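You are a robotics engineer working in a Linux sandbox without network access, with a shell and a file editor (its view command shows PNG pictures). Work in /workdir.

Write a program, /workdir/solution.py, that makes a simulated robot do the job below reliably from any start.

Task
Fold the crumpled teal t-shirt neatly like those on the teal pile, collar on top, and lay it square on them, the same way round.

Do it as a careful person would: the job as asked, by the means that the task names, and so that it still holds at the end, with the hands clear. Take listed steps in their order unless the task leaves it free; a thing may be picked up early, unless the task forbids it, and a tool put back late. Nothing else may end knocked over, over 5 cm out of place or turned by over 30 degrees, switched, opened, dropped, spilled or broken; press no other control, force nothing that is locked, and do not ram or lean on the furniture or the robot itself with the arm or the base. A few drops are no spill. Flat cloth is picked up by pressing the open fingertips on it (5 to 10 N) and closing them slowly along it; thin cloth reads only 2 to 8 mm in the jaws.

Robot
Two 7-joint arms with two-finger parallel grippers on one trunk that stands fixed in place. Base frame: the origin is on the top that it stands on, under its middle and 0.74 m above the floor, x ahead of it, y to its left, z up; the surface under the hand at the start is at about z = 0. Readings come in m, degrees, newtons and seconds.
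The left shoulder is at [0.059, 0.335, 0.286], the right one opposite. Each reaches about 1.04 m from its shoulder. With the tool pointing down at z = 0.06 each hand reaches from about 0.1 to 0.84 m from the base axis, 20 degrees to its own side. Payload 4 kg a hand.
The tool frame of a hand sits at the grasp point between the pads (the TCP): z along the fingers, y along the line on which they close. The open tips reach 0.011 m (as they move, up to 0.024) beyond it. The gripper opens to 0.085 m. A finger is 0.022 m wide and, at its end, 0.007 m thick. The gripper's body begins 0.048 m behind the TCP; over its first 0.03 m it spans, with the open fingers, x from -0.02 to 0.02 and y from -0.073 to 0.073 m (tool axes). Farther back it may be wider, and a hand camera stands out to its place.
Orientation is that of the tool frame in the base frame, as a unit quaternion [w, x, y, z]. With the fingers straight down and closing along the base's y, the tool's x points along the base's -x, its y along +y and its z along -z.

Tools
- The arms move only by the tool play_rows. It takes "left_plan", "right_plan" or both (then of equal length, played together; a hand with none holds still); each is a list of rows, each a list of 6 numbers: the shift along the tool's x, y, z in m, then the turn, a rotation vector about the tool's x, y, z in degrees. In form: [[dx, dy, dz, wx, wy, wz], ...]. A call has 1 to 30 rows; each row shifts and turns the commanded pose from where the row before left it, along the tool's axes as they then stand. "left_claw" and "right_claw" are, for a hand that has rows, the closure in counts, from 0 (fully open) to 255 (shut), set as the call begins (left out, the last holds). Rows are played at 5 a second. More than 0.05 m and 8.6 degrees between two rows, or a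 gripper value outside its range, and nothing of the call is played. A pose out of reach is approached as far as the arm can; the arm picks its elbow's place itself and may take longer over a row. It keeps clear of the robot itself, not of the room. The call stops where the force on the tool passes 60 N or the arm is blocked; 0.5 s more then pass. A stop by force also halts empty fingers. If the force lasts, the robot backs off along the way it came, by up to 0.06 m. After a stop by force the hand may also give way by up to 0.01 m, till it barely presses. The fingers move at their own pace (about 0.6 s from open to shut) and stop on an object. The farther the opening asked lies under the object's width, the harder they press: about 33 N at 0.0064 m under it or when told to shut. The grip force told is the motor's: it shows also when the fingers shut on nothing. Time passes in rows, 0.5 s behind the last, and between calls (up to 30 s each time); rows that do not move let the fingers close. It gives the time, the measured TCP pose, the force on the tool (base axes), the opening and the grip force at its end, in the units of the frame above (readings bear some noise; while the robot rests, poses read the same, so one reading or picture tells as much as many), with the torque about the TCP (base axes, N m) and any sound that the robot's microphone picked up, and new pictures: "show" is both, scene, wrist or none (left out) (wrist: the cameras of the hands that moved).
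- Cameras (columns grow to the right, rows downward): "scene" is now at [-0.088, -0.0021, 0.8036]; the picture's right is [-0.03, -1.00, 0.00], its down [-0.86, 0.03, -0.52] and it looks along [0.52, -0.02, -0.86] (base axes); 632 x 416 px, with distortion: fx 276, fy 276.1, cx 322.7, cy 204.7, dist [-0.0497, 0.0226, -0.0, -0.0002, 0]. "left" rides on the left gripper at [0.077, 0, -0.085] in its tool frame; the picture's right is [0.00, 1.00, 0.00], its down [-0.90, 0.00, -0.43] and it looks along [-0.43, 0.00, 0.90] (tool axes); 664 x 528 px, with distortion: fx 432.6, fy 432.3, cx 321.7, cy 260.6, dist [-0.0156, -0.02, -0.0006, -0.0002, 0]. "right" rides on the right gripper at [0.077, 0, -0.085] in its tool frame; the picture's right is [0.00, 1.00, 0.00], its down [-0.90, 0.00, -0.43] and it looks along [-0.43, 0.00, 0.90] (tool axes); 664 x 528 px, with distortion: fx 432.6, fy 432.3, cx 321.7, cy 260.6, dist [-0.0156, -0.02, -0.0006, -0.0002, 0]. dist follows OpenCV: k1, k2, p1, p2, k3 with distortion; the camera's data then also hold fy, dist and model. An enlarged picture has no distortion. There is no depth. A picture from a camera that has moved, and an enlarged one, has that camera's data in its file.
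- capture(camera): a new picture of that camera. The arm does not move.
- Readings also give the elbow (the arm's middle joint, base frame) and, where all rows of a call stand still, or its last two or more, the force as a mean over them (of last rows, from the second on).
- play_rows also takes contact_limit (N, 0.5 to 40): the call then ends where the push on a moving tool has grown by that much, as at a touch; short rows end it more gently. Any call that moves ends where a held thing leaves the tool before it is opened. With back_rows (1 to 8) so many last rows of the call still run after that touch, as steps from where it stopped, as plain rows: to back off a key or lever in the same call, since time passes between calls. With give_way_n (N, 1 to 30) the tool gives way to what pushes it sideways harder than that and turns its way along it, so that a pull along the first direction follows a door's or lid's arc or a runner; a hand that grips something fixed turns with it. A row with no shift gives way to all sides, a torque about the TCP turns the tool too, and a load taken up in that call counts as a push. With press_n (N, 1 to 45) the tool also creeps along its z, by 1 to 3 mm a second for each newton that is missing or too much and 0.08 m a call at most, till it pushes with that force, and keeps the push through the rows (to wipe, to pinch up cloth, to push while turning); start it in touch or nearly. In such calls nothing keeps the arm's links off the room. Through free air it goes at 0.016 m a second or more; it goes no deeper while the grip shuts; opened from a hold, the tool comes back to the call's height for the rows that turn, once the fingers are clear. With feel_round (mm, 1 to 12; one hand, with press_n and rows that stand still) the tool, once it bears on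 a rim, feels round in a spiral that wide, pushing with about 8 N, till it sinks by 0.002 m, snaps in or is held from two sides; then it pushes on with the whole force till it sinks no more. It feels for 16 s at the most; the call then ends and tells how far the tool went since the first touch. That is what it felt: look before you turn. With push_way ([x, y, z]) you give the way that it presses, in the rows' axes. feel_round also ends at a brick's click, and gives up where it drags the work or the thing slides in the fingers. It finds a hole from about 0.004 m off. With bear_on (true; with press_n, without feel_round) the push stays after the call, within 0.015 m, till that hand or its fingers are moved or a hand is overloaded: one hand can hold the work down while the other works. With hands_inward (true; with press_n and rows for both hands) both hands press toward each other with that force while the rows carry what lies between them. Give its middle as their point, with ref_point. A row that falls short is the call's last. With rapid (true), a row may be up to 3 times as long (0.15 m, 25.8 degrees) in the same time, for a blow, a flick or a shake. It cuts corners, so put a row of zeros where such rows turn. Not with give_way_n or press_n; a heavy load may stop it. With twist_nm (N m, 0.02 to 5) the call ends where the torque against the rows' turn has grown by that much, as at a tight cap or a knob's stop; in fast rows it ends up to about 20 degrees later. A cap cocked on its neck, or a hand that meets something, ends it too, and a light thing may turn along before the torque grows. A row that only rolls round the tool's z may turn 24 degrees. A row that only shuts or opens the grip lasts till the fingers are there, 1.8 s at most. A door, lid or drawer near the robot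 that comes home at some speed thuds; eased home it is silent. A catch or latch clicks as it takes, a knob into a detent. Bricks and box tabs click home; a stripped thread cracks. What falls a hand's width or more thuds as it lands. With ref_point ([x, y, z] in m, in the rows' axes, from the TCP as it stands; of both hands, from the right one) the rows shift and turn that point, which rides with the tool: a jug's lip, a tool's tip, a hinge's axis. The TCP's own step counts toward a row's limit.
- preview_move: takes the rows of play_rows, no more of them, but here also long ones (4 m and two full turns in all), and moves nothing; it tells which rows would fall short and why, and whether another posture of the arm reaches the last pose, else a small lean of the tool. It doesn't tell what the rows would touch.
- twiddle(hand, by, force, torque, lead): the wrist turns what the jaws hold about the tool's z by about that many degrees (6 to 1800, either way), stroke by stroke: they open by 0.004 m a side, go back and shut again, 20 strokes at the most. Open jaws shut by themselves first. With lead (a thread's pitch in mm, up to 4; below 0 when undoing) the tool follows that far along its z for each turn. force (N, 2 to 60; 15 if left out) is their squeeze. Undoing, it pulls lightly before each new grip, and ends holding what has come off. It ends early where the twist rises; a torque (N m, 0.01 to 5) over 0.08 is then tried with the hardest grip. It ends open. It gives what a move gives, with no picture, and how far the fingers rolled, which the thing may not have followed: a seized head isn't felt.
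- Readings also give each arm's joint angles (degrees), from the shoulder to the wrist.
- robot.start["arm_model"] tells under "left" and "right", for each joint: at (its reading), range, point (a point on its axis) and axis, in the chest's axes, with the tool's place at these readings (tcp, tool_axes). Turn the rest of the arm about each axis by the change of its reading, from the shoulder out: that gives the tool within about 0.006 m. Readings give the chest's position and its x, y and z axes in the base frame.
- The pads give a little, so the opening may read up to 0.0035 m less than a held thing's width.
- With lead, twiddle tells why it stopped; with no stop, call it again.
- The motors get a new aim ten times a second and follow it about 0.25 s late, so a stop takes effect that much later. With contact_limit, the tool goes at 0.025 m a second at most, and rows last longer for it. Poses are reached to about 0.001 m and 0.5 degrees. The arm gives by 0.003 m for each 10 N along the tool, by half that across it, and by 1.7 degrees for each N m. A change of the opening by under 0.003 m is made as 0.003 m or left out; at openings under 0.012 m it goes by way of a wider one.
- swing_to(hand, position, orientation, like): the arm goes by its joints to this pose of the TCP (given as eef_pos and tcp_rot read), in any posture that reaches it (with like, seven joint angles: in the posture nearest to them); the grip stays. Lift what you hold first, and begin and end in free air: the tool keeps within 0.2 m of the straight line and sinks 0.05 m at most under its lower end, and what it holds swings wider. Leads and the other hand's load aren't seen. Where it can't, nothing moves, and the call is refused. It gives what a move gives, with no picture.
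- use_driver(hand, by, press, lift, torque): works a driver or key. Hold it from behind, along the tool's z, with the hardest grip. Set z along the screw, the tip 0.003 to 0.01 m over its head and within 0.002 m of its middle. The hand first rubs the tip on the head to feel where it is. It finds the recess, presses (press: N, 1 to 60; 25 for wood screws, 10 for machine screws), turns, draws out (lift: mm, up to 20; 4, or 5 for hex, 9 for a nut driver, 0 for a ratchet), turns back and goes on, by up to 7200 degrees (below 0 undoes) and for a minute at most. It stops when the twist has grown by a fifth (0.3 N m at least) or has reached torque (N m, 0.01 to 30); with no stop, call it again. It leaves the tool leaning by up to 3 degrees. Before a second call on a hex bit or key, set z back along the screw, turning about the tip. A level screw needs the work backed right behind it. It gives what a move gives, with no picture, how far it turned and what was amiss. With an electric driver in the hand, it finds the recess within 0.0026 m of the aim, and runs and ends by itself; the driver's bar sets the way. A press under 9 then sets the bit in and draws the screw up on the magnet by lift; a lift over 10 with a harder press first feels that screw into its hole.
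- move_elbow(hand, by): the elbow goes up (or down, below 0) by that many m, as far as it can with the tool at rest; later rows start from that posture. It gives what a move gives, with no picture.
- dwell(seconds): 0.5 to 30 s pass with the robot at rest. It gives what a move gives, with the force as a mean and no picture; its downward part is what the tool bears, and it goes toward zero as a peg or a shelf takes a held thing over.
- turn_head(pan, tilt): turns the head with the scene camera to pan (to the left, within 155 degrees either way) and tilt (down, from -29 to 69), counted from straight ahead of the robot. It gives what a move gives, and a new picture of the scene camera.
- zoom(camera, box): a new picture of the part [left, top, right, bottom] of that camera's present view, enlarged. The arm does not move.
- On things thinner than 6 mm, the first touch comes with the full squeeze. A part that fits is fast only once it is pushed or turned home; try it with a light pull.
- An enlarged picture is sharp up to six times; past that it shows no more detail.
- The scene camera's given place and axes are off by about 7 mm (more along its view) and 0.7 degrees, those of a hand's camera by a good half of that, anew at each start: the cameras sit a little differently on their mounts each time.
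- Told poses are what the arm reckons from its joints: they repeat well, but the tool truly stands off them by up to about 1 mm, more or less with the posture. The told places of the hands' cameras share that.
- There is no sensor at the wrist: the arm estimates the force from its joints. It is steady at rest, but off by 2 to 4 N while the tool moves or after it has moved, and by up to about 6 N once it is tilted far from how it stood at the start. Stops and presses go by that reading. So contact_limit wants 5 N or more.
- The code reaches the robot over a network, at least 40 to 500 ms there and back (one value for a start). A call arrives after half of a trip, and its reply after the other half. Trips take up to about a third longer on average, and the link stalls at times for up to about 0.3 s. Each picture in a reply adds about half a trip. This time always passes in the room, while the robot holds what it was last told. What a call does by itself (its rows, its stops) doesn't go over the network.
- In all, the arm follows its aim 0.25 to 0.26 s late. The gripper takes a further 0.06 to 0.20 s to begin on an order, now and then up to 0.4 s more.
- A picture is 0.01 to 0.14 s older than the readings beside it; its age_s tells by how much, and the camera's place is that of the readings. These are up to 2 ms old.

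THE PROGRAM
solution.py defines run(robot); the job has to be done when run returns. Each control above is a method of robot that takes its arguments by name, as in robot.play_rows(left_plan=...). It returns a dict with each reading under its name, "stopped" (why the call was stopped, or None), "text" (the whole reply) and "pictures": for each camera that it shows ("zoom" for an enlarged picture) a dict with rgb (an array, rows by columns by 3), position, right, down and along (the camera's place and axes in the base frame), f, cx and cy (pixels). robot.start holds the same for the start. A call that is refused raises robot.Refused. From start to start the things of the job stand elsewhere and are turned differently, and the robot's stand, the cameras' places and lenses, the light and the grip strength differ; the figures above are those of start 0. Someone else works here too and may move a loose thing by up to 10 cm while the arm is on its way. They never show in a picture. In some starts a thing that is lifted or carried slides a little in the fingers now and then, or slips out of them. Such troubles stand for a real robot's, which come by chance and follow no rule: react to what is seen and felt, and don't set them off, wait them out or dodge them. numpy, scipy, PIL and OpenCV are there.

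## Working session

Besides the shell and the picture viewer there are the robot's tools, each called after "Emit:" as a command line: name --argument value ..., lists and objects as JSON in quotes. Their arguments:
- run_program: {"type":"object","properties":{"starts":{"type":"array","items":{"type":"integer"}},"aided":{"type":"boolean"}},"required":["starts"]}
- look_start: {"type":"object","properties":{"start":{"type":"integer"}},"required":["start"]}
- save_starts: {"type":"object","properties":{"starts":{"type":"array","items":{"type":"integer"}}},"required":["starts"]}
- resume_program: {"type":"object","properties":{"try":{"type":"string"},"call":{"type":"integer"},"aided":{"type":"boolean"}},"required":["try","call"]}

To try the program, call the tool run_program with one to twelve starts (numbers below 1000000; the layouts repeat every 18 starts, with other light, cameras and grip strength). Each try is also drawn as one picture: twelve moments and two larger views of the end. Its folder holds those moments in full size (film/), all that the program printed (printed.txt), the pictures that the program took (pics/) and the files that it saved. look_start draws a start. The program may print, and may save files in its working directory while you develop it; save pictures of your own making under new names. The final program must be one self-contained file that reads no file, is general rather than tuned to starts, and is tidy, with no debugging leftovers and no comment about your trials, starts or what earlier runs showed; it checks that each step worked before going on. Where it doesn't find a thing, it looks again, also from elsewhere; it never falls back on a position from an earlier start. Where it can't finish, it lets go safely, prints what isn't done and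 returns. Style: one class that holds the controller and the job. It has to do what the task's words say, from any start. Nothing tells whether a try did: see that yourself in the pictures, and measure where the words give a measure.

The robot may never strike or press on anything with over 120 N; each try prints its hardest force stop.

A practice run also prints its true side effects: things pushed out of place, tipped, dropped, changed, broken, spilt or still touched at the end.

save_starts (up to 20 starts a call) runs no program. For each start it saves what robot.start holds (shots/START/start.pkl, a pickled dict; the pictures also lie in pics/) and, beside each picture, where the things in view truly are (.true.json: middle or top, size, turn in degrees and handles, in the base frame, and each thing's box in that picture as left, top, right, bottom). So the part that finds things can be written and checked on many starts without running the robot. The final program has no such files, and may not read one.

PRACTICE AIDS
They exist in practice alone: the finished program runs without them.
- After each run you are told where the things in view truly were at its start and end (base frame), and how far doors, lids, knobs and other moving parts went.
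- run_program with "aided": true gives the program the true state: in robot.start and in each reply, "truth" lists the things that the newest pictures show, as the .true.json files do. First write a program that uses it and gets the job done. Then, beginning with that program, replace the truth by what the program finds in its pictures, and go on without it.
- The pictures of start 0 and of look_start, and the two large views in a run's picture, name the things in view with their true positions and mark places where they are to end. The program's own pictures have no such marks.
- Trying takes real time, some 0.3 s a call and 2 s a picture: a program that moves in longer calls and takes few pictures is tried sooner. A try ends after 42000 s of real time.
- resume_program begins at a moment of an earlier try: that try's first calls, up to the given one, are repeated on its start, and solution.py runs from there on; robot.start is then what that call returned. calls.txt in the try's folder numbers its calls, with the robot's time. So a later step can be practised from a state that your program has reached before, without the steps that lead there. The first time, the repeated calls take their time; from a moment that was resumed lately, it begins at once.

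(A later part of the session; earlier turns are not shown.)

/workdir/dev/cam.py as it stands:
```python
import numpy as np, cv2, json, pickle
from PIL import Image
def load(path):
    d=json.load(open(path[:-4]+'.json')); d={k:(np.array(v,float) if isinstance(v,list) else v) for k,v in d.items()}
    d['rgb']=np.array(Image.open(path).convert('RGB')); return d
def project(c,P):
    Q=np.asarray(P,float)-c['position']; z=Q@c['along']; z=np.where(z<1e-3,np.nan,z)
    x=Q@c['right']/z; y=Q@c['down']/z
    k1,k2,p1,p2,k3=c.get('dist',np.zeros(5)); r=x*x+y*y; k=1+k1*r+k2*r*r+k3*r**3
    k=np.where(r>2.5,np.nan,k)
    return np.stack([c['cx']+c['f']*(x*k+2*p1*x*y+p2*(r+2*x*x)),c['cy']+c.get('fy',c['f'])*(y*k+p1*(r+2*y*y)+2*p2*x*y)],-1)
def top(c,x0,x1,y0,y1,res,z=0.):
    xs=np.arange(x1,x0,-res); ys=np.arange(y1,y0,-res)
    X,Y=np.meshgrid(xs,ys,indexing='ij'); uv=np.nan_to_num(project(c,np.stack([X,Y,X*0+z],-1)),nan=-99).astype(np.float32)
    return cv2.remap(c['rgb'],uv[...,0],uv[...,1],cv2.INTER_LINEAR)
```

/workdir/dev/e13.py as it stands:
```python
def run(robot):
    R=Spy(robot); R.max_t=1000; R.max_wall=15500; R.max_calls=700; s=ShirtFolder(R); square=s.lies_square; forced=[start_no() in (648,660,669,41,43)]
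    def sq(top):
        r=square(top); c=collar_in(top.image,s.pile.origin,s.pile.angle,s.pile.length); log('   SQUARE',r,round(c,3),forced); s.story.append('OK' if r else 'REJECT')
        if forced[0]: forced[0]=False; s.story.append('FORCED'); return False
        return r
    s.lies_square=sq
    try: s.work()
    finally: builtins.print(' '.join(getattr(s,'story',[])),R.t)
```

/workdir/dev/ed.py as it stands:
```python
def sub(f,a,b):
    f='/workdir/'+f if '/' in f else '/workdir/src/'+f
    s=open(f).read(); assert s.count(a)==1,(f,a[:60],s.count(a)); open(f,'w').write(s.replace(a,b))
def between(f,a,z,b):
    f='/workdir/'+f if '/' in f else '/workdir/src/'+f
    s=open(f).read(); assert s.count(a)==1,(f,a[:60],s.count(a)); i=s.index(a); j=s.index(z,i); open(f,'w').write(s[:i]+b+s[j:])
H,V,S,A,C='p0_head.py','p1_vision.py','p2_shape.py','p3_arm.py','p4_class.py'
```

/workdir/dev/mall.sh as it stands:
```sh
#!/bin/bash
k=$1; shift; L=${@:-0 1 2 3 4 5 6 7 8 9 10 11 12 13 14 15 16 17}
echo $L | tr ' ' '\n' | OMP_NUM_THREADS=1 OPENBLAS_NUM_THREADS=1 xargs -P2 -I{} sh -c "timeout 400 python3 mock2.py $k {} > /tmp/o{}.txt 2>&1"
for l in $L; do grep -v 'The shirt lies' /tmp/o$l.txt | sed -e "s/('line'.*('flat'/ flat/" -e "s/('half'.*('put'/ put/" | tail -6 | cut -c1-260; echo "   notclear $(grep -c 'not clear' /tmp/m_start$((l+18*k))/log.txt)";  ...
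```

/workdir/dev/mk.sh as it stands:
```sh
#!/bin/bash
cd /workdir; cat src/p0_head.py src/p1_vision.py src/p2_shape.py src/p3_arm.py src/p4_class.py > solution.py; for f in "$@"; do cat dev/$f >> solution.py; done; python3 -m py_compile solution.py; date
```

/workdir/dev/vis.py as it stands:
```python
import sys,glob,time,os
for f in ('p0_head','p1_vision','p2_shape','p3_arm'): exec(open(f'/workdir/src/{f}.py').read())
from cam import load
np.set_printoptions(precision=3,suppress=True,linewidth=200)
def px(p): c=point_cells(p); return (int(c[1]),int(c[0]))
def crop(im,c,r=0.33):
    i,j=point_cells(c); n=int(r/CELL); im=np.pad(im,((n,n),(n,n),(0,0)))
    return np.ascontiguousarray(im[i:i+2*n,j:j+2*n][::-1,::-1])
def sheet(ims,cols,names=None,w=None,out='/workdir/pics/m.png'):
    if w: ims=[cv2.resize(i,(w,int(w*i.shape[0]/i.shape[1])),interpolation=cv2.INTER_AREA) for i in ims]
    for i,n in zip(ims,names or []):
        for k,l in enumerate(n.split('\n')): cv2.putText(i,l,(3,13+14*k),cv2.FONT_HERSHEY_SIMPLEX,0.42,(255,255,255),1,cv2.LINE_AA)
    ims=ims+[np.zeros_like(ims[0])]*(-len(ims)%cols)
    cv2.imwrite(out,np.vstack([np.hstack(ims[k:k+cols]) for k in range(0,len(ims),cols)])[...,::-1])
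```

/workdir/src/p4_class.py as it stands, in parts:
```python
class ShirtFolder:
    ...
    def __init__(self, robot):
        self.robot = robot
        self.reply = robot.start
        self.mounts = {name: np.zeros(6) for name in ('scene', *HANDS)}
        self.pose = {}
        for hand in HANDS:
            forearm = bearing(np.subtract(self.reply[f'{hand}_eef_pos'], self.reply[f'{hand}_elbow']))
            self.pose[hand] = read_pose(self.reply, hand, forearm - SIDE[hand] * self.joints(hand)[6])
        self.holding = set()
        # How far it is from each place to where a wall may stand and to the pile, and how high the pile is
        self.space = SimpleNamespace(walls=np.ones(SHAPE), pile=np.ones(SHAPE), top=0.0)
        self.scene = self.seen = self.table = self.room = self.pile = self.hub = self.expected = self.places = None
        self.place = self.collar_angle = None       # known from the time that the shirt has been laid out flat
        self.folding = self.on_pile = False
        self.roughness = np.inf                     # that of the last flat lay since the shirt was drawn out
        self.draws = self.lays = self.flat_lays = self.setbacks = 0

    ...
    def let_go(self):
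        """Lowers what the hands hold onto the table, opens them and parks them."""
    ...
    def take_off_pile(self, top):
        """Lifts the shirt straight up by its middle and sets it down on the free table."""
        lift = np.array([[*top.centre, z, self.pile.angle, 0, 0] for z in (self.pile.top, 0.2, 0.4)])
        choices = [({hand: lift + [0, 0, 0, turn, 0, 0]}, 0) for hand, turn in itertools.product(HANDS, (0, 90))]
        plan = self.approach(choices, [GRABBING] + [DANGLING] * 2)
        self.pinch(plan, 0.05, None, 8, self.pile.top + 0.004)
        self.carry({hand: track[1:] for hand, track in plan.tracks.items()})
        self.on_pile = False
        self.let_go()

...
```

```bash
cd /workdir/dev; cat > e.py <<'EOF'
from ed import *
sub(C,"for z in (self.pile.top, 0.2, 0.4)])","for z in (self.pile.top + 0.008, 0.2, 0.4)])")
sub(C,'''        self.on_pile = False
        self.let_go()
''','''        self.on_pile, self.flat_lays = False, 0
        self.let_go()
''')
sub('dev/e13.py',"(648,660,669,41,43)","(648,669,41,40)")
EOF
python3 e.py; ./mk.sh devwrap.py e13.py; ./mall.sh 2 4 5; rm -rf src_013; cp -r ../src src_013
```

```text
== layout 4
   far swing left [ 0.057 -0.559  0.171]
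   far swing right [ 0.041 -0.702  0.177]
   pinch depth right 0 done
survey out tip cuff hem side side hem pile pile OK FORCED pile go out tip cuff hem side side hem pile pile OK 452.0
  end done t=452 calls=175 cpu=158 wall=0.029 gap=0.009 swings=19  flat, [0.41, -0.12], 105)  put, [0.007, 0.002], -5, 'cloth', 0.165, ([16, -22, -6], [86, -26, -46]), ([16, 4, 1], [86, -22, -6]))
   notclear 65
== layout 5
   pinch depth left 0 done
survey out tip cuff hem side side hem pile pile OK FORCED pile go out tip cuff hem side side hem pile pile OK 431.7
  end done t=432 calls=168 cpu=110 wall=0.061 gap=0.010 swings=15  flat, [0.16, -0.06], -30)  put, [-0.001, -0.0], 0, 'cloth', 0.062, ([65, 0, 0], [91, -15, 0]), ([-115, 1, 1], [-89, -15, 3]))
   notclear 24
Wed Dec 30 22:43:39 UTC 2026
```

Emit:
run_program --starts '[648,669,634,643,645,647,632,636,637,641,644,631]' --aided false

```text
start 648: the program ran to its end; ended at 979 s after 399 calls; force stops 0; side effects: none; picture: runs/013_start648/film.png
truly, at the start (base frame, m): teal t-shirt middle [0.361, 0.02, 0.026], its own corners (two of the hem, then the upper outer ends) [[0.344, 0.029, 0.001], [0.37, -0.033, 0.001], [0.387, -0.071, 0.005], [0.305, 0.101, 0.001]], the middle of its top edge [0.346, -0.094, 0.001], 23% lying open; folded teal t-shirt middle [0.332, 0.443, 0.031], turned 91.0 degrees; folded teal t-shirt middle [0.334, 0.44, 0.01], turned 89.0 degrees
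truly, at the end (base frame, m): teal t-shirt middle [0.344, 0.443, 0.055], its own corners (two of the hem, then the upper outer ends) [[0.271, 0.391, 0.052], [0.243, 0.5, 0.049], [0.276, 0.459, 0.047], [0.311, 0.359, 0.056]], the middle of its top edge [0.235, 0.45, 0.044], 27% lying open; folded teal t-shirt middle [0.332, 0.443, 0.031], turned 91.0 degrees; folded teal t-shirt middle [0.334, 0.44, 0.01], turned 89.0 degrees
The shirt lies folded on the pile.
survey out tip cuff hem side side hem pile pile OK FORCED pile go out tip cuff out tip out tip out tip out tip cuff hem out tip cuff hem side side hem pile pile OK 978.1

start 669: the program ran to its end; ended at 1001 s after 358 calls; force stops 0; side effects: none; picture: runs/013_start669/film.png
truly, at the start (base frame, m): teal t-shirt middle [0.266, -0.137, 0.026], its own corners (two of the hem, then the upper outer ends) [[0.247, -0.139, 0.001], [0.302, -0.177, 0.001], [0.337, -0.2, 0.005], [0.175, -0.099, 0.001]], the middle of its top edge [0.315, -0.242, 0.001], 24% lying open; folded teal t-shirt middle [0.282, 0.293, 0.031], turned 91.0 degrees
truly, at the end (base frame, m): teal t-shirt middle [0.305, -0.098, 0.009], its own corners (two of the hem, then the upper outer ends) [[0.353, 0.087, 0.018], [0.375, 0.058, 0.008], [0.236, -0.191, 0.026], [0.289, -0.163, 0.021]], the middle of its top edge [0.249, -0.29, 0.002], 47% lying open; folded teal t-shirt middle [0.282, 0.293, 0.031], turned 91.0 degrees; folded teal t-shirt middle [0.284, 0.29, 0.01], turned 89.0 degrees
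GUARD 358 1001.0
survey out tip hem hem hem side side hem pile pile OK FORCED pile go out tip hem hem hem hem hem hem out tip out tip out tip hem side side 1001.0

start 634: the program ran to its end; ended at 1004 s after 340 calls; force stops 0; side effects: child tee is still touched; picture: runs/013_start634/film.png
truly, at the start (base frame, m): teal t-shirt middle [0.225, -0.24, 0.026], its own corners (two of the hem, then the upper outer ends) [[0.241, -0.25, 0.001], [0.219, -0.187, 0.001], [0.204, -0.148, 0.005], [0.276, -0.325, 0.001]], the middle of its top edge [0.246, -0.127, 0.001], 24% lying open; folded teal t-shirt middle [0.168, -0.643, 0.031], turned -89.0 degrees; folded teal t-shirt middle [0.166, -0.64, 0.01], turned -91.0 degrees
truly, at the end (base frame, m): teal t-shirt middle [0.358, -0.095, 0.014], its own corners (two of the hem, then the upper outer ends) [[0.217, -0.002, 0.006], [0.252, -0.077, 0.017], [0.466, -0.238, 0.038], [0.257, 0.069, 0.02]], the middle of its top edge [0.421, -0.086, 0.018], 37% lying open
GUARD 340 1004.0
survey out tip hem hem hem hem hem hem out tip hem hem hem out tip cuff hem hem hem hem hem out tip hem out tip 1004.0

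start 643: the program ran to its end; ended at 901 s after 358 calls; force stops 0; side effects: none; picture: runs/013_start643/film.png
truly, at the start (base frame, m): teal t-shirt middle [0.182, 0.077, 0.026], its own corners (two of the hem, then the upper outer ends) [[0.176, 0.095, 0.001], [0.153, 0.032, 0.001], [0.139, -0.008, 0.005], [0.196, 0.174, 0.001]], the middle of its top edge [0.094, 0.003, 0.001], 24% lying open; folded teal t-shirt middle [0.548, 0.361, 0.031], turned 46.0 degrees; folded teal t-shirt middle [0.547, 0.358, 0.01], turned 44.0 degrees
truly, at the end (base frame, m): teal t-shirt middle [0.561, 0.359, 0.057], its own corners (two of the hem, then the upper outer ends) [[0.445, 0.323, 0.049], [0.54, 0.471, 0.047], [0.497, 0.387, 0.067], [0.491, 0.374, 0.054]], the middle of its top edge [0.5, 0.462, 0.043], 31% lying open; folded teal t-shirt middle [0.548, 0.361, 0.031], turned 46.0 degrees; folded teal t-shirt middle [0.547, 0.358, 0.01], turned 44.0 degrees
Not done: the shirt is on the pile, but does not lie square on it.
survey out tip hem hem out tip cuff hem side side hem pile pile REJECT pile go out tip out tip out tip cuff hem side side hem pile pile REJECT 900.8

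start 645: the program ran to its end; ended at 565 s after 176 calls; force stops 0; side effects: none; picture: runs/013_start645/film.png
truly, at the start (base frame, m): teal t-shirt middle [0.306, -0.278, 0.026], its own corners (two of the hem, then the upper outer ends) [[0.287, -0.277, 0.001], [0.338, -0.321, 0.001], [0.37, -0.348, 0.005], [0.22, -0.23, 0.001]], the middle of its top edge [0.344, -0.387, 0.001], 24% lying open; folded teal t-shirt middle [0.332, 0.143, 0.031], turned 91.0 degrees; folded teal t-shirt middle [0.334, 0.14, 0.01], turned 89.0 degrees
truly, at the end (base frame, m): teal t-shirt middle [0.339, 0.146, 0.056], its own corners (two of the hem, then the upper outer ends) [[0.252, 0.088, 0.043], [0.268, 0.225, 0.06], [0.265, 0.193, 0.06], [0.305, 0.161, 0.047]], the middle of its top edge [0.229, 0.128, 0.043], 28% lying open; folded teal t-shirt middle [0.332, 0.143, 0.031], turned 91.0 degrees; folded teal t-shirt middle [0.334, 0.14, 0.01], turned 89.0 degrees
Starting this step again: a hand has no cloth
The shirt lies folded on the pile.
survey out tip hem hem hem hem side side hem go hem pile pile OK 564.2

start 647: the program ran to its end; ended at 1000 s after 381 calls; force stops 0; side effects: child tee is still touched; picture: runs/013_start647/film.png
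truly, at the start (base frame, m): teal t-shirt middle [0.154, -0.154, 0.026], its own corners (two of the hem, then the upper outer ends) [[0.17, -0.163, 0.001], [0.145, -0.101, 0.001], [0.128, -0.063, 0.005], [0.209, -0.236, 0.001]], the middle of its top edge [0.17, -0.04, 0.001], 24% lying open; folded teal t-shirt middle [0.168, -0.543, 0.031], turned -89.0 degrees; clothes peg middle [0.585, -0.8, 0.005], turned -58.0 degrees; folded teal t-shirt middle [0.166, -0.54, 0.01], turned -91.0 degrees
truly, at the end (base frame, m): teal t-shirt middle [0.381, -0.057, 0.005], its own corners (two of the hem, then the upper outer ends) [[0.29, 0.188, 0.002], [0.563, 0.097, 0.0], [0.511, -0.172, 0.001], [0.176, -0.089, 0.002]], the middle of its top edge [0.336, -0.251, 0.006], 89% lying open
Starting this step again: a hand has no cloth
GUARD 381 1000.1
survey out tip cuff hem hem hem hem hem side side hem pile pile REJECT pile go out tip cuff hem hem out tip hem out tip out tip hem hem hem side go side 1000.1

start 632: the program ran to its end; ended at 332 s after 134 calls; force stops 0; side effects: none; picture: runs/013_start632/film.png
truly, at the start (base frame, m): teal t-shirt middle [0.241, 0.077, 0.026], its own corners (two of the hem, then the upper outer ends) [[0.222, 0.078, 0.001], [0.272, 0.034, 0.001], [0.304, 0.006, 0.005], [0.156, 0.126, 0.001]], the middle of its top edge [0.277, -0.032, 0.001], 24% lying open; folded teal t-shirt middle [0.232, 0.543, 0.031], turned 91.0 degrees; folded teal t-shirt middle [0.234, 0.54, 0.01], turned 89.0 degrees
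truly, at the end (base frame, m): teal t-shirt middle [0.244, 0.547, 0.055], its own corners (two of the hem, then the upper outer ends) [[0.17, 0.497, 0.061], [0.145, 0.61, 0.05], [0.209, 0.61, 0.053], [0.246, 0.524, 0.049]], the middle of its top edge [0.13, 0.543, 0.043], 27% lying open; folded teal t-shirt middle [0.232, 0.543, 0.031], turned 91.0 degrees; folded teal t-shirt middle [0.234, 0.54, 0.01], turned 89.0 degrees
The shirt lies folded on the pile.
survey out tip cuff hem side side hem pile pile OK 332.0

start 636: the program ran to its end; ended at 320 s after 132 calls; force stops 0; side effects: none; picture: runs/013_start636/film.png
truly, at the start (base frame, m): teal t-shirt middle [0.295, 0.105, 0.026], its own corners (two of the hem, then the upper outer ends) [[0.276, 0.109, 0.001], [0.318, 0.057, 0.001], [0.345, 0.024, 0.005], [0.219, 0.168, 0.001]], the middle of its top edge [0.311, -0.009, 0.001], 24% lying open; folded teal t-shirt middle [0.282, 0.543, 0.031], turned 91.0 degrees; folded teal t-shirt middle [0.284, 0.54, 0.01], turned 89.0 degrees
truly, at the end (base frame, m): teal t-shirt middle [0.286, 0.546, 0.055], its own corners (two of the hem, then the upper outer ends) [[0.192, 0.507, 0.046], [0.191, 0.604, 0.049], [0.241, 0.596, 0.058], [0.272, 0.535, 0.046]], the middle of its top edge [0.173, 0.537, 0.043], 27% lying open; folded teal t-shirt middle [0.282, 0.543, 0.031], turned 91.0 degrees; folded teal t-shirt middle [0.284, 0.54, 0.01], turned 89.0 degrees
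The shirt lies folded on the pile.
survey out tip cuff hem side side hem pile pile OK 319.7

start 637: the program ran to its end; ended at 766 s after 314 calls; force stops 0; side effects: none; picture: runs/013_start637/film.png
truly, at the start (base frame, m): teal t-shirt middle [0.246, 0.003, 0.026], its own corners (two of the hem, then the upper outer ends) [[0.228, 0.009, 0.001], [0.264, -0.047, 0.001], [0.287, -0.083, 0.005], [0.177, 0.074, 0.001]], the middle of its top edge [0.251, -0.112, 0.001], 24% lying open; folded teal t-shirt middle [0.282, 0.393, 0.031], turned 91.0 degrees; folded teal t-shirt middle [0.284, 0.39, 0.01], turned 89.0 degrees
truly, at the end (base frame, m): teal t-shirt middle [0.295, 0.395, 0.056], its own corners (two of the hem, then the upper outer ends) [[0.207, 0.325, 0.051], [0.205, 0.399, 0.054], [0.257, 0.413, 0.06], [0.248, 0.363, 0.047]], the middle of its top edge [0.18, 0.405, 0.046], 27% lying open; folded teal t-shirt middle [0.282, 0.393, 0.031], turned 91.0 degrees; folded teal t-shirt middle [0.284, 0.39, 0.01], turned 89.0 degrees
Starting this step again: a hand holds only the outer layers
The shirt lies folded on the pile.
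survey out tip hem hem side side hem pile pile REJECT pile go out tip out tip hem out tip hem side side hem pile go pile pile OK 765.7

start 641: the program ran to its end; ended at 347 s after 125 calls; force stops 0; side effects: none; picture: runs/013_start641/film.png
truly, at the start (base frame, m): teal t-shirt middle [0.383, 0.029, 0.026], its own corners (two of the hem, then the upper outer ends) [[0.365, 0.033, 0.001], [0.408, -0.019, 0.001], [0.435, -0.051, 0.005], [0.306, 0.09, 0.001]], the middle of its top edge [0.403, -0.085, 0.001], 24% lying open; folded teal t-shirt middle [0.332, 0.443, 0.031], turned 91.0 degrees; folded teal t-shirt middle [0.334, 0.44, 0.01], turned 89.0 degrees
truly, at the end (base frame, m): teal t-shirt middle [0.347, 0.449, 0.056], its own corners (two of the hem, then the upper outer ends) [[0.254, 0.397, 0.046], [0.24, 0.516, 0.053], [0.312, 0.478, 0.047], [0.333, 0.41, 0.05]], the middle of its top edge [0.236, 0.455, 0.045], 27% lying open; folded teal t-shirt middle [0.332, 0.443, 0.031], turned 91.0 degrees; folded teal t-shirt middle [0.334, 0.44, 0.01], turned 89.0 degrees
The shirt lies folded on the pile.
survey out tip cuff hem side side hem pile pile OK 345.7

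start 644: the program ran to its end; ended at 348 s after 132 calls; force stops 0; side effects: none; picture: runs/013_start644/film.png
truly, at the start (base frame, m): teal t-shirt middle [0.296, -0.034, 0.026], its own corners (two of the hem, then the upper outer ends) [[0.278, -0.028, 0.001], [0.315, -0.084, 0.001], [0.338, -0.119, 0.005], [0.227, 0.036, 0.001]], the middle of its top edge [0.302, -0.149, 0.001], 24% lying open; folded teal t-shirt middle [0.282, 0.393, 0.031], turned 91.0 degrees; folded teal t-shirt middle [0.284, 0.39, 0.01], turned 89.0 degrees
truly, at the end (base frame, m): teal t-shirt middle [0.291, 0.394, 0.056], its own corners (two of the hem, then the upper outer ends) [[0.2, 0.359, 0.05], [0.181, 0.455, 0.048], [0.266, 0.436, 0.059], [0.269, 0.391, 0.046]], the middle of its top edge [0.182, 0.39, 0.043], 26% lying open; folded teal t-shirt middle [0.282, 0.393, 0.031], turned 91.0 degrees; folded teal t-shirt middle [0.284, 0.39, 0.01], turned 89.0 degrees
The shirt lies folded on the pile.
survey out tip cuff hem side side hem pile pile OK 346.9

start 631: the program ran to its end; ended at 351 s after 132 calls; force stops 0; side effects: none; picture: runs/013_start631/film.png
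truly, at the start (base frame, m): teal t-shirt middle [0.345, -0.022, 0.026], its own corners (two of the hem, then the upper outer ends) [[0.328, -0.013, 0.001], [0.358, -0.073, 0.001], [0.377, -0.111, 0.005], [0.284, 0.056, 0.001]], the middle of its top edge [0.338, -0.136, 0.001], 24% lying open; folded teal t-shirt middle [0.332, 0.343, 0.031], turned 91.0 degrees; folded teal t-shirt middle [0.334, 0.34, 0.01], turned 89.0 degrees
truly, at the end (base frame, m): teal t-shirt middle [0.346, 0.349, 0.056], its own corners (two of the hem, then the upper outer ends) [[0.255, 0.321, 0.049], [0.242, 0.391, 0.054], [0.329, 0.381, 0.058], [0.342, 0.331, 0.051]], the middle of its top edge [0.233, 0.353, 0.043], 26% lying open; folded teal t-shirt middle [0.332, 0.343, 0.031], turned 91.0 degrees; folded teal t-shirt middle [0.334, 0.34, 0.01], turned 89.0 degrees
The shirt lies folded on the pile.
survey out tip cuff hem side side hem pile pile OK 350.5
```

```bash
cd /workdir/dev; cat looks.py; for s in 634 647; do echo "--- $s"; grep -E "^==|SAY|rough|FRAME|folding cost|front_faces|SQUARE|LOOK" /workdir/runs/013_start$s/log.txt | sed -e "s/{'own_corners.*lies_open'/open/" | cut -c1-170 | grep -v "take_far" | awk '{printf "%s%s", (/^==/?"\n":" |"), $0}' | sed -e 's/  */ /g' -e 's/left=\[[^]]*\] right=\[[^]]*\]//g' -e "s/'top_z': [0-9.]*}//g" | cut -c1-330; done
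```

```text
"""looks.py run start[,start..] [size] [from] : top views of every LOOK, a row per start"""
import sys,re,glob,pickle,cv2,numpy as np
from vis import *
from cam import load
run=sys.argv[1]; size=int(sys.argv[3]) if len(sys.argv)>3 else 170; first=sys.argv[4] if len(sys.argv)>4 else None; half=float(sys.argv[5]) if len(sys.argv)>5 else .33
rows=[]
for st in sys.argv[2].split(','):
    d=f'/workdir/runs/{run}_start{st}'; M=pickle.load(open(d+'/mounts.pkl','rb')); row=[]; step='start'; on=first in(None,'-')
    L=open(d+'/log.txt').read().split('\n')[:600]
    Z=sorted(glob.glob(d+'/pics/*_zoom.png'),key=lambda f:int(f.split('/')[-1].split('_')[0])); nz=0
    for i,ln in enumerate(L):
        nz+=bool(re.match(r'\d+ zoom',ln))
        if ln.startswith('== '): step=ln[3:].replace('spread_by_','').replace('take_','')
        if ln.startswith('TROUBLE'): step+='!'
        m=re.match(r'\s+LOOK (\d+)',ln)
        if m:
            if first and (first in step or (first=='hem' and 'let_go' in step)): on=True
            if not on: continue
            f=Z[nz-1]; p=remounted(load(f),M['scene']); im=top_view(p,0.004)
            P=cloth_patches(im); c=re.search(r"at=(\[.*?\])",ln)
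            c=np.array(eval(c[1])) if c else np.array([.33,0])
            P=min(P,key=lambda q:distance(cell_points(np.argwhere(q).mean(0)),c)); c=np.argwhere(P); c=(c.min(0)+c.max(0))//2; h=int(half/CELL)
            im=np.pad(im,((h,h),(h,h),(0,0)))[c[0]:c[0]+2*h,c[1]:c[1]+2*h][::-1,::-1]
            im=cv2.resize(im,(size,size),interpolation=cv2.INTER_AREA if size<2*h else cv2.INTER_CUBIC); cv2.putText(im,f'{st}:{m[1]} {step}',(2,11),0,.38,(255,255,255),1); row.append(im)
    rows.append(row)
n=min(max(map(len,rows)),1700//size); out=[]
for r in rows:
    for k in range(0,len(r),n): q=r[k:k+n]; out.append(np.hstack(q+[np.zeros((size,size,3),np.uint8)]*(n-len(q))))
cv2.imwrite('/workdir/pics/m.png',np.vstack(out)[...,::-1])
--- 634

== survey | LOOK 25 at=[0.221, -0.238] area=0.034 print=0.0000 {}
== draw_out | LOOK 32 at=[0.342, -0.068] area=0.058 print=0.0000 {} | LOOK 41 at=[0.342, -0.068] area=0.058 print=0.0000 {} | front_faces_robot False | LOOK 55 at=[0.369, -0.006] area=0.114 print=0.0000 {}
== spread_by_hem | front_faces_robot True | LOOK 68 at=[0.321, -0.044] area=0.133 print=0.0000 {} | rough 1.07 lays 1 1 | FRAME o=[ 0.217 -0.22 ] a=59.2 L=0.417 W=0.315 neck=0.016 res=2.1  out=[37, 50] drop=[17. 13.]
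== spread_by_hem | front_faces_robot True | LOOK 82 at=[0.319, -0.051] area=0.134 print=0.0000 {} | rough 0.67 lays 2 2 | FRAME o=[ 0.214 -0.224] a=58.8 L=0.418 W=0.316 neck=0.010 res=2.5  out=[34, 53] drop=[15. 18.] | folding cost 80.0
== spread_by_hem | front_faces_robot True | LOOK 96 at=[0.319, 0.056] area=0.136 print=0.0000 {} | rough 0.67 lays 3 3 | FRAME o=[0.222 0.236] a=-62.6 L=0.419 W=0.319 neck=0.010 res=1.9  out=[44, 42] drop=[14. 18.] | folding cost 80.0
== spread_by_hem | front_faces_robot True | LOOK 109 at=[0.358, 0.067] area=0.133 print=0.0000 {} | rough 0.60 lays 4 4 | FRAME o=[0.161 0.016] a=14.3 L=0.419 W=0.315 neck=0.008 res=2.4  out=[37, 39] drop=[15. 21.] | folding cost 80.0
== spread_by_hem | front_faces_robot True | LOOK 123 at=[0.352, -0.084] area=0.137 print=0.0000 {} | rough 0.54 lays 5 5 | FRAME o=[ 0.155 -0.029] a=-15.8 L=0.420 W=0.320 neck=0.008 res=1.8  out=[37, 48] drop=[14. 18.] | folding cost 80.0
== spread_by_hem | front_faces_robot True | LOOK 137 at=[0.364, 0.002] area=0.137 print=0.0000 {} | rough 0.80 lays 6 6 | FRAME o=[0.159 0.008] a=-2.1 L=0.419 W=0.321 neck=0.012 res=1.3  out=[41, 50] drop=[17. 16.] | folding cost 80.0
== draw_out | LOOK 143 at=[0.409, -0.068] area=0.062 print=0.0000 {} | front_faces_robot False | LOOK 157 at=[0.454, 0.008] area=0.077 print=0.0000 {}
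== spread_by_hem | front_faces_robot False | LOOK 170 at=[0.366, 0.062] area=0.123 print=0.0000 {} | rough 2.92 lays 1 7 | FRAME o=[ 0.433 -0.133] a=109.6 L=0.420 W=0.278 neck=0.006 res=4.5  out=[36, 69] drop=[30. 14.]
== spread_by_hem | front_faces_robot False | LOOK 184 at=[0.357, 0.06] area=0.131 print=0.0000 {} | rough 2.19 lays 2 8 | FRAME o=[ 0.425 -0.14 ] a=108.7 L=0.426 W=0.288 neck=0.008 res=4.0  out=[48, 43] drop=[27. 12.]
== spread_by_hem | front_faces_robot False | LOOK 197 at=[0.364, 0.063] area=0.133 print=0.0000 {} | rough 2.00 lays 3 9 | FRAME o=[ 0.425 -0.14 ] a=107.1 L=0.429 W=0.290 neck=0.006 res=4.0  out=[44, 48] drop=[26. 11.]
== draw_out | LOOK 203 at=[0.35, 0.075] area=0.056 print=0.0000 {} | front_faces_robot True | LOOK 217 at=[0.267, -0.016] area=0.079 print=0.0000 {}
== spread_by_cuff | front_faces_robot False | LOOK 232 at=[0.381, 0.012] area=0.110 print=0.0000 {}
== spread_by_hem | front_faces_robot True | LOOK 245 at=[0.322, 0.048] area=0.138 print=0.0000 {} | rough 0.80 lays 2 10 | FRAME o=[0.219 0.233] a=-61.5 L=0.434 W=0.322 neck=-0.012 res=4.0  out=[44, 33] drop=[20. 18.] | folding cost 80.0
== spread_by_hem | front_faces_robot True | LOOK 259 at=[0.33, -0.051] area=0.137 print=0.0000 {} | rough 0.80 lays 3 11 | FRAME o=[ 0.221 -0.229] a=58.9 L=0.426 W=0.315 neck=-0.012 res=3.8  out=[36, 37] drop=[18. 18.] | folding cost 80.0
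== spread_by_hem | front_faces_robot True | LOOK 273 at=[0.361, 0.076] area=0.137 print=0.0000 {} | rough 0.72 lays 4 12 | FRAME o=[0.161 0.029] a=12.8 L=0.423 W=0.320 neck=-0.008 res=4.0  out=[41, 31] drop=[20. 18.] | folding cost 80.0
== spread_by_hem | front_faces_robot True | LOOK 287 at=[0.357, -0.083] area=0.138 print=0.0000 {} | rough 0.69 lays 5 13 | FRAME o=[ 0.158 -0.028] a=-15.6 L=0.427 W=0.320 neck=-0.010 res=3.8  out=[39, 32] drop=[22. 20.] | folding cost 80.0
== spread_by_hem | front_faces_robot True | LOOK 300 at=[0.322, 0.053] area=0.138 print=0.0000 {} | rough 0.67 lays 6 14 | FRAME o=[0.218 0.232] a=-60.5 L=0.424 W=0.320 neck=-0.010 res=3.4  out=[45, 31] drop=[20. 18.] | folding cost 80.0
== draw_out | LOOK 306 at=[0.367, 0.1] area=0.051 print=0.0000 {} | front_faces_robot False | LOOK 320 at=[0.424, 0.009] area=0.077 print=0.0000 {}
== spread_by_hem | front_faces_robot False | LOOK 333 at=[0.38, -0.052] area=0.120 print=0.0000 {} | rough 4.13 lays 1 15 | FRAME o=[0.45 0.134] a=-114.1 L=0.410 W=0.329 neck=0.062 res=5.7  out=[30, 47] drop=[4. 2.]
== draw_out | LOOK 339 at=[0.354, -0.091] area=0.054 print=0.0000 {}
--- 647

== survey | LOOK 22 at=[0.15, -0.151] area=0.034 print=0.0000 {}
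== draw_out | LOOK 28 at=[0.346, 0.111] area=0.043 print=0.0000 {} | front_faces_robot False | LOOK 42 at=[0.399, 0.029] area=0.093 print=0.0000 {}
== spread_by_cuff | front_faces_robot False | LOOK 56 at=[0.419, -0.015] area=0.094 print=0.0000 {}
== spread_by_hem | front_faces_robot False | LOOK 68 at=[0.36, 0.064] area=0.133 print=0.0000 {} | rough 1.95 lays 2 1 | FRAME o=[ 0.408 -0.145] a=102.3 L=0.435 W=0.291 neck=0.006 res=6.1  out=[75, 61] drop=[24. 14.]
== spread_by_hem | front_faces_robot False | LOOK 80 at=[0.364, -0.073] area=0.137 print=0.0000 {} | rough 1.72 lays 3 2 | FRAME o=[0.422 0.141] a=-104.5 L=0.442 W=0.294 neck=-0.006 res=6.9  out=[53, 57] drop=[18. 22.]
== spread_by_hem | front_faces_robot False | LOOK 94 at=[0.367, -0.072] area=0.137 print=0.0000 {} | rough 1.47 lays 4 3 | FRAME o=[0.416 0.141] a=-102.5 L=0.438 W=0.297 neck=-0.004 res=7.2  out=[50, 53] drop=[18. 22.]
== spread_by_hem | front_faces_robot False | LOOK 108 at=[0.381, -0.074] area=0.137 print=0.0000 {} | rough 1.41 lays 5 4 | FRAME o=[0.423 0.138] a=-100.8 L=0.431 W=0.298 neck=0.000 res=6.5  out=[54, 56] drop=[18. 20.]
== spread_by_hem | front_faces_robot False | LOOK 122 at=[0.378, -0.07] area=0.138 print=0.0000 {} | rough 1.23 lays 6 5 | FRAME o=[0.424 0.141] a=-102.4 L=0.432 W=0.300 neck=0.002 res=6.5  out=[53, 54] drop=[18. 19.] | folding cost 12.525000912353939
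== fold_side 1.0 0.087 0.08 | LOOK 133 at=[0.348, -0.054] area=0.107 print=0.0000 {} | rough 8.04 lays 6 5 | FRAME o=[0.41 0.154] a=-105.2 L=0.441 W=0.241 neck=0.038 res=7.2  out=[3, 52] drop=[50. 20.]
== fold_side -1.0 0.049 0.037 | LOOK 143 at=[0.392, -0.061] area=0.068 print=0.0000 {} | rough 35.92 lays 6 5 | FRAME o=[0.44 0.146] a=-103.2 L=0.437 W=0.158 neck=-0.006 res=6.7  out=[1, 5] drop=[ 53. 1437.]
== fold_hem | LOOK 158 at=[0.365, -0.164] area=0.034 print=0.0000 {} | rough 30.27 lays 6 5 | FRAME o=[ 0.387 -0.063] a=-103.2 L=0.211 W=0.158 neck=-0.006 res=4.1  out=[1, 2] drop=[ 0. 1211.]
== put_on_pile
== check_pile | SQUARE False -0.035 [False]
== take_off_pile
== let_go | LOOK 191 at=[0.317, -0.003] area=0.026 print=0.0013 {}
== draw_out | LOOK 198 at=[0.369, -0.053] area=0.067 print=0.0009 {} | front_faces_robot False | LOOK 211 at=[0.455, -0.002] area=0.087 print=0.0009 {}
== spread_by_cuff | front_faces_robot False | LOOK 225 at=[0.427, 0.025] area=0.089 print=0.0000 {}
== spread_by_hem | front_faces_robot False | LOOK 238 at=[0.37, -0.047] area=0.116 print=0.0000 {} | rough 2.04 lays 2 1 | FRAME o=[0.414 0.15 ] a=-103.4 L=0.427 W=0.293 neck=-0.014 res=11.2  out=[21, 7] drop=[20. 38.]
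== spread_by_hem | front_faces_robot False | LOOK 251 at=[0.369, -0.047] area=0.115 print=0.0000 {} | rough 2.12 lays 3 2 | FRAME o=[0.421 0.139] a=-107.0 L=0.414 W=0.300 neck=-0.014 res=11.7  out=[23, 5] drop=[20. 41.]
== draw_out | LOOK 258 at=[0.329, 0.052] area=0.062 print=0.0000 {} | front_faces_robot False | LOOK 272 at=[0.456, -0.027] area=0.072 print=0.0000 {}
== spread_by_hem | front_faces_robot False | LOOK 284 at=[0.341, 0.056] area=0.095 print=0.0000 {} | rough 7.05 lays 1 3 | FRAME o=[ 0.453 -0.112] a=126.2 L=0.425 W=0.224 neck=-0.030 res=16.8  out=[21, 35] drop=[48. 47.]
== draw_out | LOOK 293 at=[0.378, -0.015] area=0.056 print=0.0000 {} | front_faces_robot False | LOOK 307 at=[0.468, 0.023] area=0.054 print=0.0000 {}
== draw_out | LOOK 314 at=[0.375, -0.009] area=0.050 print=0.0000 {} | front_faces_robot False | LOOK 328 at=[0.402, 0.018] area=0.107 print=0.0000 {}
== spread_by_hem | front_faces_robot False | LOOK 343 at=[0.357, 0.049] area=0.121 print=0.0000 {} | rough 1.76 lays 1 4 | FRAME o=[ 0.422 -0.141] a=108.8 L=0.437 W=0.305 neck=-0.008 res=9.7  out=[45, 35] drop=[26. 37.]
== spread_by_hem | front_faces_robot False | LOOK 355 at=[0.374, -0.054] area=0.129 print=0.0000 {} | rough 1.58 lays 2 5 | FRAME o=[0.416 0.143] a=-101.7 L=0.424 W=0.312 neck=0.002 res=8.7  out=[53, 58] drop=[22. 28.]
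== spread_by_hem | front_faces_robot False | LOOK 367 at=[0.374, -0.049] area=0.133 print=0.0000 {} | rough 1.20 lays 3 6 | FRAME o=[0.415 0.149] a=-102.1 L=0.421 W=0.320 neck=0.000 res=6.6  out=[44, 39] drop=[20. 25.] | folding cost 3.0164260024955327
== fold_side 1.0 0.084 0.077 |SAY Starting this step again: a hand has no cloth
== let_go | LOOK 377 at=[0.379, -0.048] area=0.134 print=0.0000 {} | rough 0.93 lays 3 6 | FRAME o=[0.427 0.152] a=-103.1 L=0.423 W=0.317 neck=-0.002 res=5.1  out=[33, 46] drop=[19. 22.] | folding cost 3.442514661533014
== fold_side 1.0 0.082 0.075
```

```bash
cd /workdir/dev; grep -E "flat:|hub|pile \{" /workdir/runs/013_start634/log.txt | cut -c1-600 | head; grep "not clear" /workdir/runs/013_start634/log.txt | cut -c1-200 | awk 'NR%12==1' | head -30; ls /workdir/runs/013_start634/pics | head -40; cat vis.py
```

```text
   pile {'centre': [0.165, -0.643], 'length': 0.222, 'width': 0.182, 'angle': 1.515, 'top': 0.035, 'mark': [0.105, -0.643], 'origin': [0.054, -0.646], 'printed': 0.001} []
   hub [0.325 0.002] 
   flat: [0.34 0.16]-90:80.6 [ 0.34 -0.16]90:80.7 [ 0.26 -0.19]75:80.7 [0.26 0.19]-75:80.7 [ 0.41 -0.12]105:81.2 [0.41 0.13]-105:81.2 [ 0.22 -0.21]60:82.5 [0.22 0.21]-60:82.5 [ 0.54 -0.01]-180:82.6 [ 0.18 -0.04]-15:85.3 [0.18 0.03]15:85.3 [0.18 0.  ]0:85.6 [ 0.44 -0.29]120:85.9 [ 0.52 -0.09]165:85.9 [0.52 0.09]-165:86.0 [0.44 0.29]-120:86.1
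   not clear 0.0 gap=-0.012@57/79[ 0.48  0.13  0.34  0.   -2.    0.  ][0.2  0.13 0.34 0.   0.   0.  ]
   not clear 0.0 r.joint=-0.006@47/74[  0.24  -0.27   0.45  12.   -17.98  26.85]
   not clear 0.0 gap=-0.017@59/78[   0.47    0.25    0.34 -165.      0.      0.  ][ 0.2   0.18  0.34 15.    0.    0.  ]
   not clear 0.0 l.joint=-0.001@62/69[  0.16   0.19   0.03 -78.    13.62  18.74]
   not clear 0.0 r.joint=-0.010@47/71[  0.07  -0.16   0.45  69.   -39.78   2.42]
   not clear 0.0 l.joint=-0.004@23/52[  0.15   0.12   0.46  85.   -20.92   1.83] r.joint=-0.007@27/52[  0.14  -0.16   0.45 -67.   -33.06   8.78]
   not clear 0.0 l.space=-0.024@83/91[   0.42    0.17    0.08 -165.      3.81  -10.37] r.joint=-0.004@62/91[  0.23  -0.27   0.45   7.   -12.95  31.66]
   not clear 0.0 l.joint=-0.092@79/85[ 0.54 -0.09  0.01 15.    6.67 21.46]
   not clear 0.0 l.space=-0.073@93/98[   0.27    0.17    0.01 -186.     -8.2   -11.9 ] l.joint=-0.027@53/98[   0.23    0.18    0.46 -216.81   12.58   16.81]
   not clear 0.0 l.joint=-0.041@73/78[   0.41    0.23    0.01 -162.     11.32   -9.95] r.joint=-0.009@50/78[  0.23  -0.27   0.45   9.   -16.55  27.75] gap=-0.005@77/78[   0.4     0.24    0.12 -156.   
   not clear 0.0 r.joint=-0.000@34/38[ 0.16 -0.15  0.06 90.   16.   -9.  ]
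000_left.json
000_left.png
000_right.json
000_right.png
000_scene.json
000_scene.png
001_scene.json
001_scene.png
004_left.json
004_left.png
005_right.json
005_right.png
007_left.json
007_left.png
008_right.json
008_right.png
011_left.json
011_left.png
012_right.json
012_right.png
017_zoom.json
017_zoom.png
018_zoom.json
018_zoom.png
020_scene.json
020_scene.png
024_right.json
024_right.png
026_right.json
026_right.png
031_zoom.json
031_zoom.png
033_zoom.json
033_zoom.png
035_zoom.json
035_zoom.png
042_zoom.json
042_zoom.png
045_zoom.json
045_zoom.png
import sys,glob,time,os
for f in ('p0_head','p1_vision','p2_shape','p3_arm'): exec(open(f'/workdir/src/{f}.py').read())
from cam import load
np.set_printoptions(precision=3,suppress=True,linewidth=200)
def px(p): c=point_cells(p); return (int(c[1]),int(c[0]))
def crop(im,c,r=0.33):
    i,j=point_cells(c); n=int(r/CELL); im=np.pad(im,((n,n),(n,n),(0,0)))
    return np.ascontiguousarray(im[i:i+2*n,j:j+2*n][::-1,::-1])
def sheet(ims,cols,names=None,w=None,out='/workdir/pics/m.png'):
    if w: ims=[cv2.resize(i,(w,int(w*i.shape[0]/i.shape[1])),interpolation=cv2.INTER_AREA) for i in ims]
    for i,n in zip(ims,names or []):
        for k,l in enumerate(n.split('\n')): cv2.putText(i,l,(3,13+14*k),cv2.FONT_HERSHEY_SIMPLEX,0.42,(255,255,255),1,cv2.LINE_AA)
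    ims=ims+[np.zeros_like(ims[0])]*(-len(ims)%cols)
    cv2.imwrite(out,np.vstack([np.hstack(ims[k:k+cols]) for k in range(0,len(ims),cols)])[...,::-1])
```

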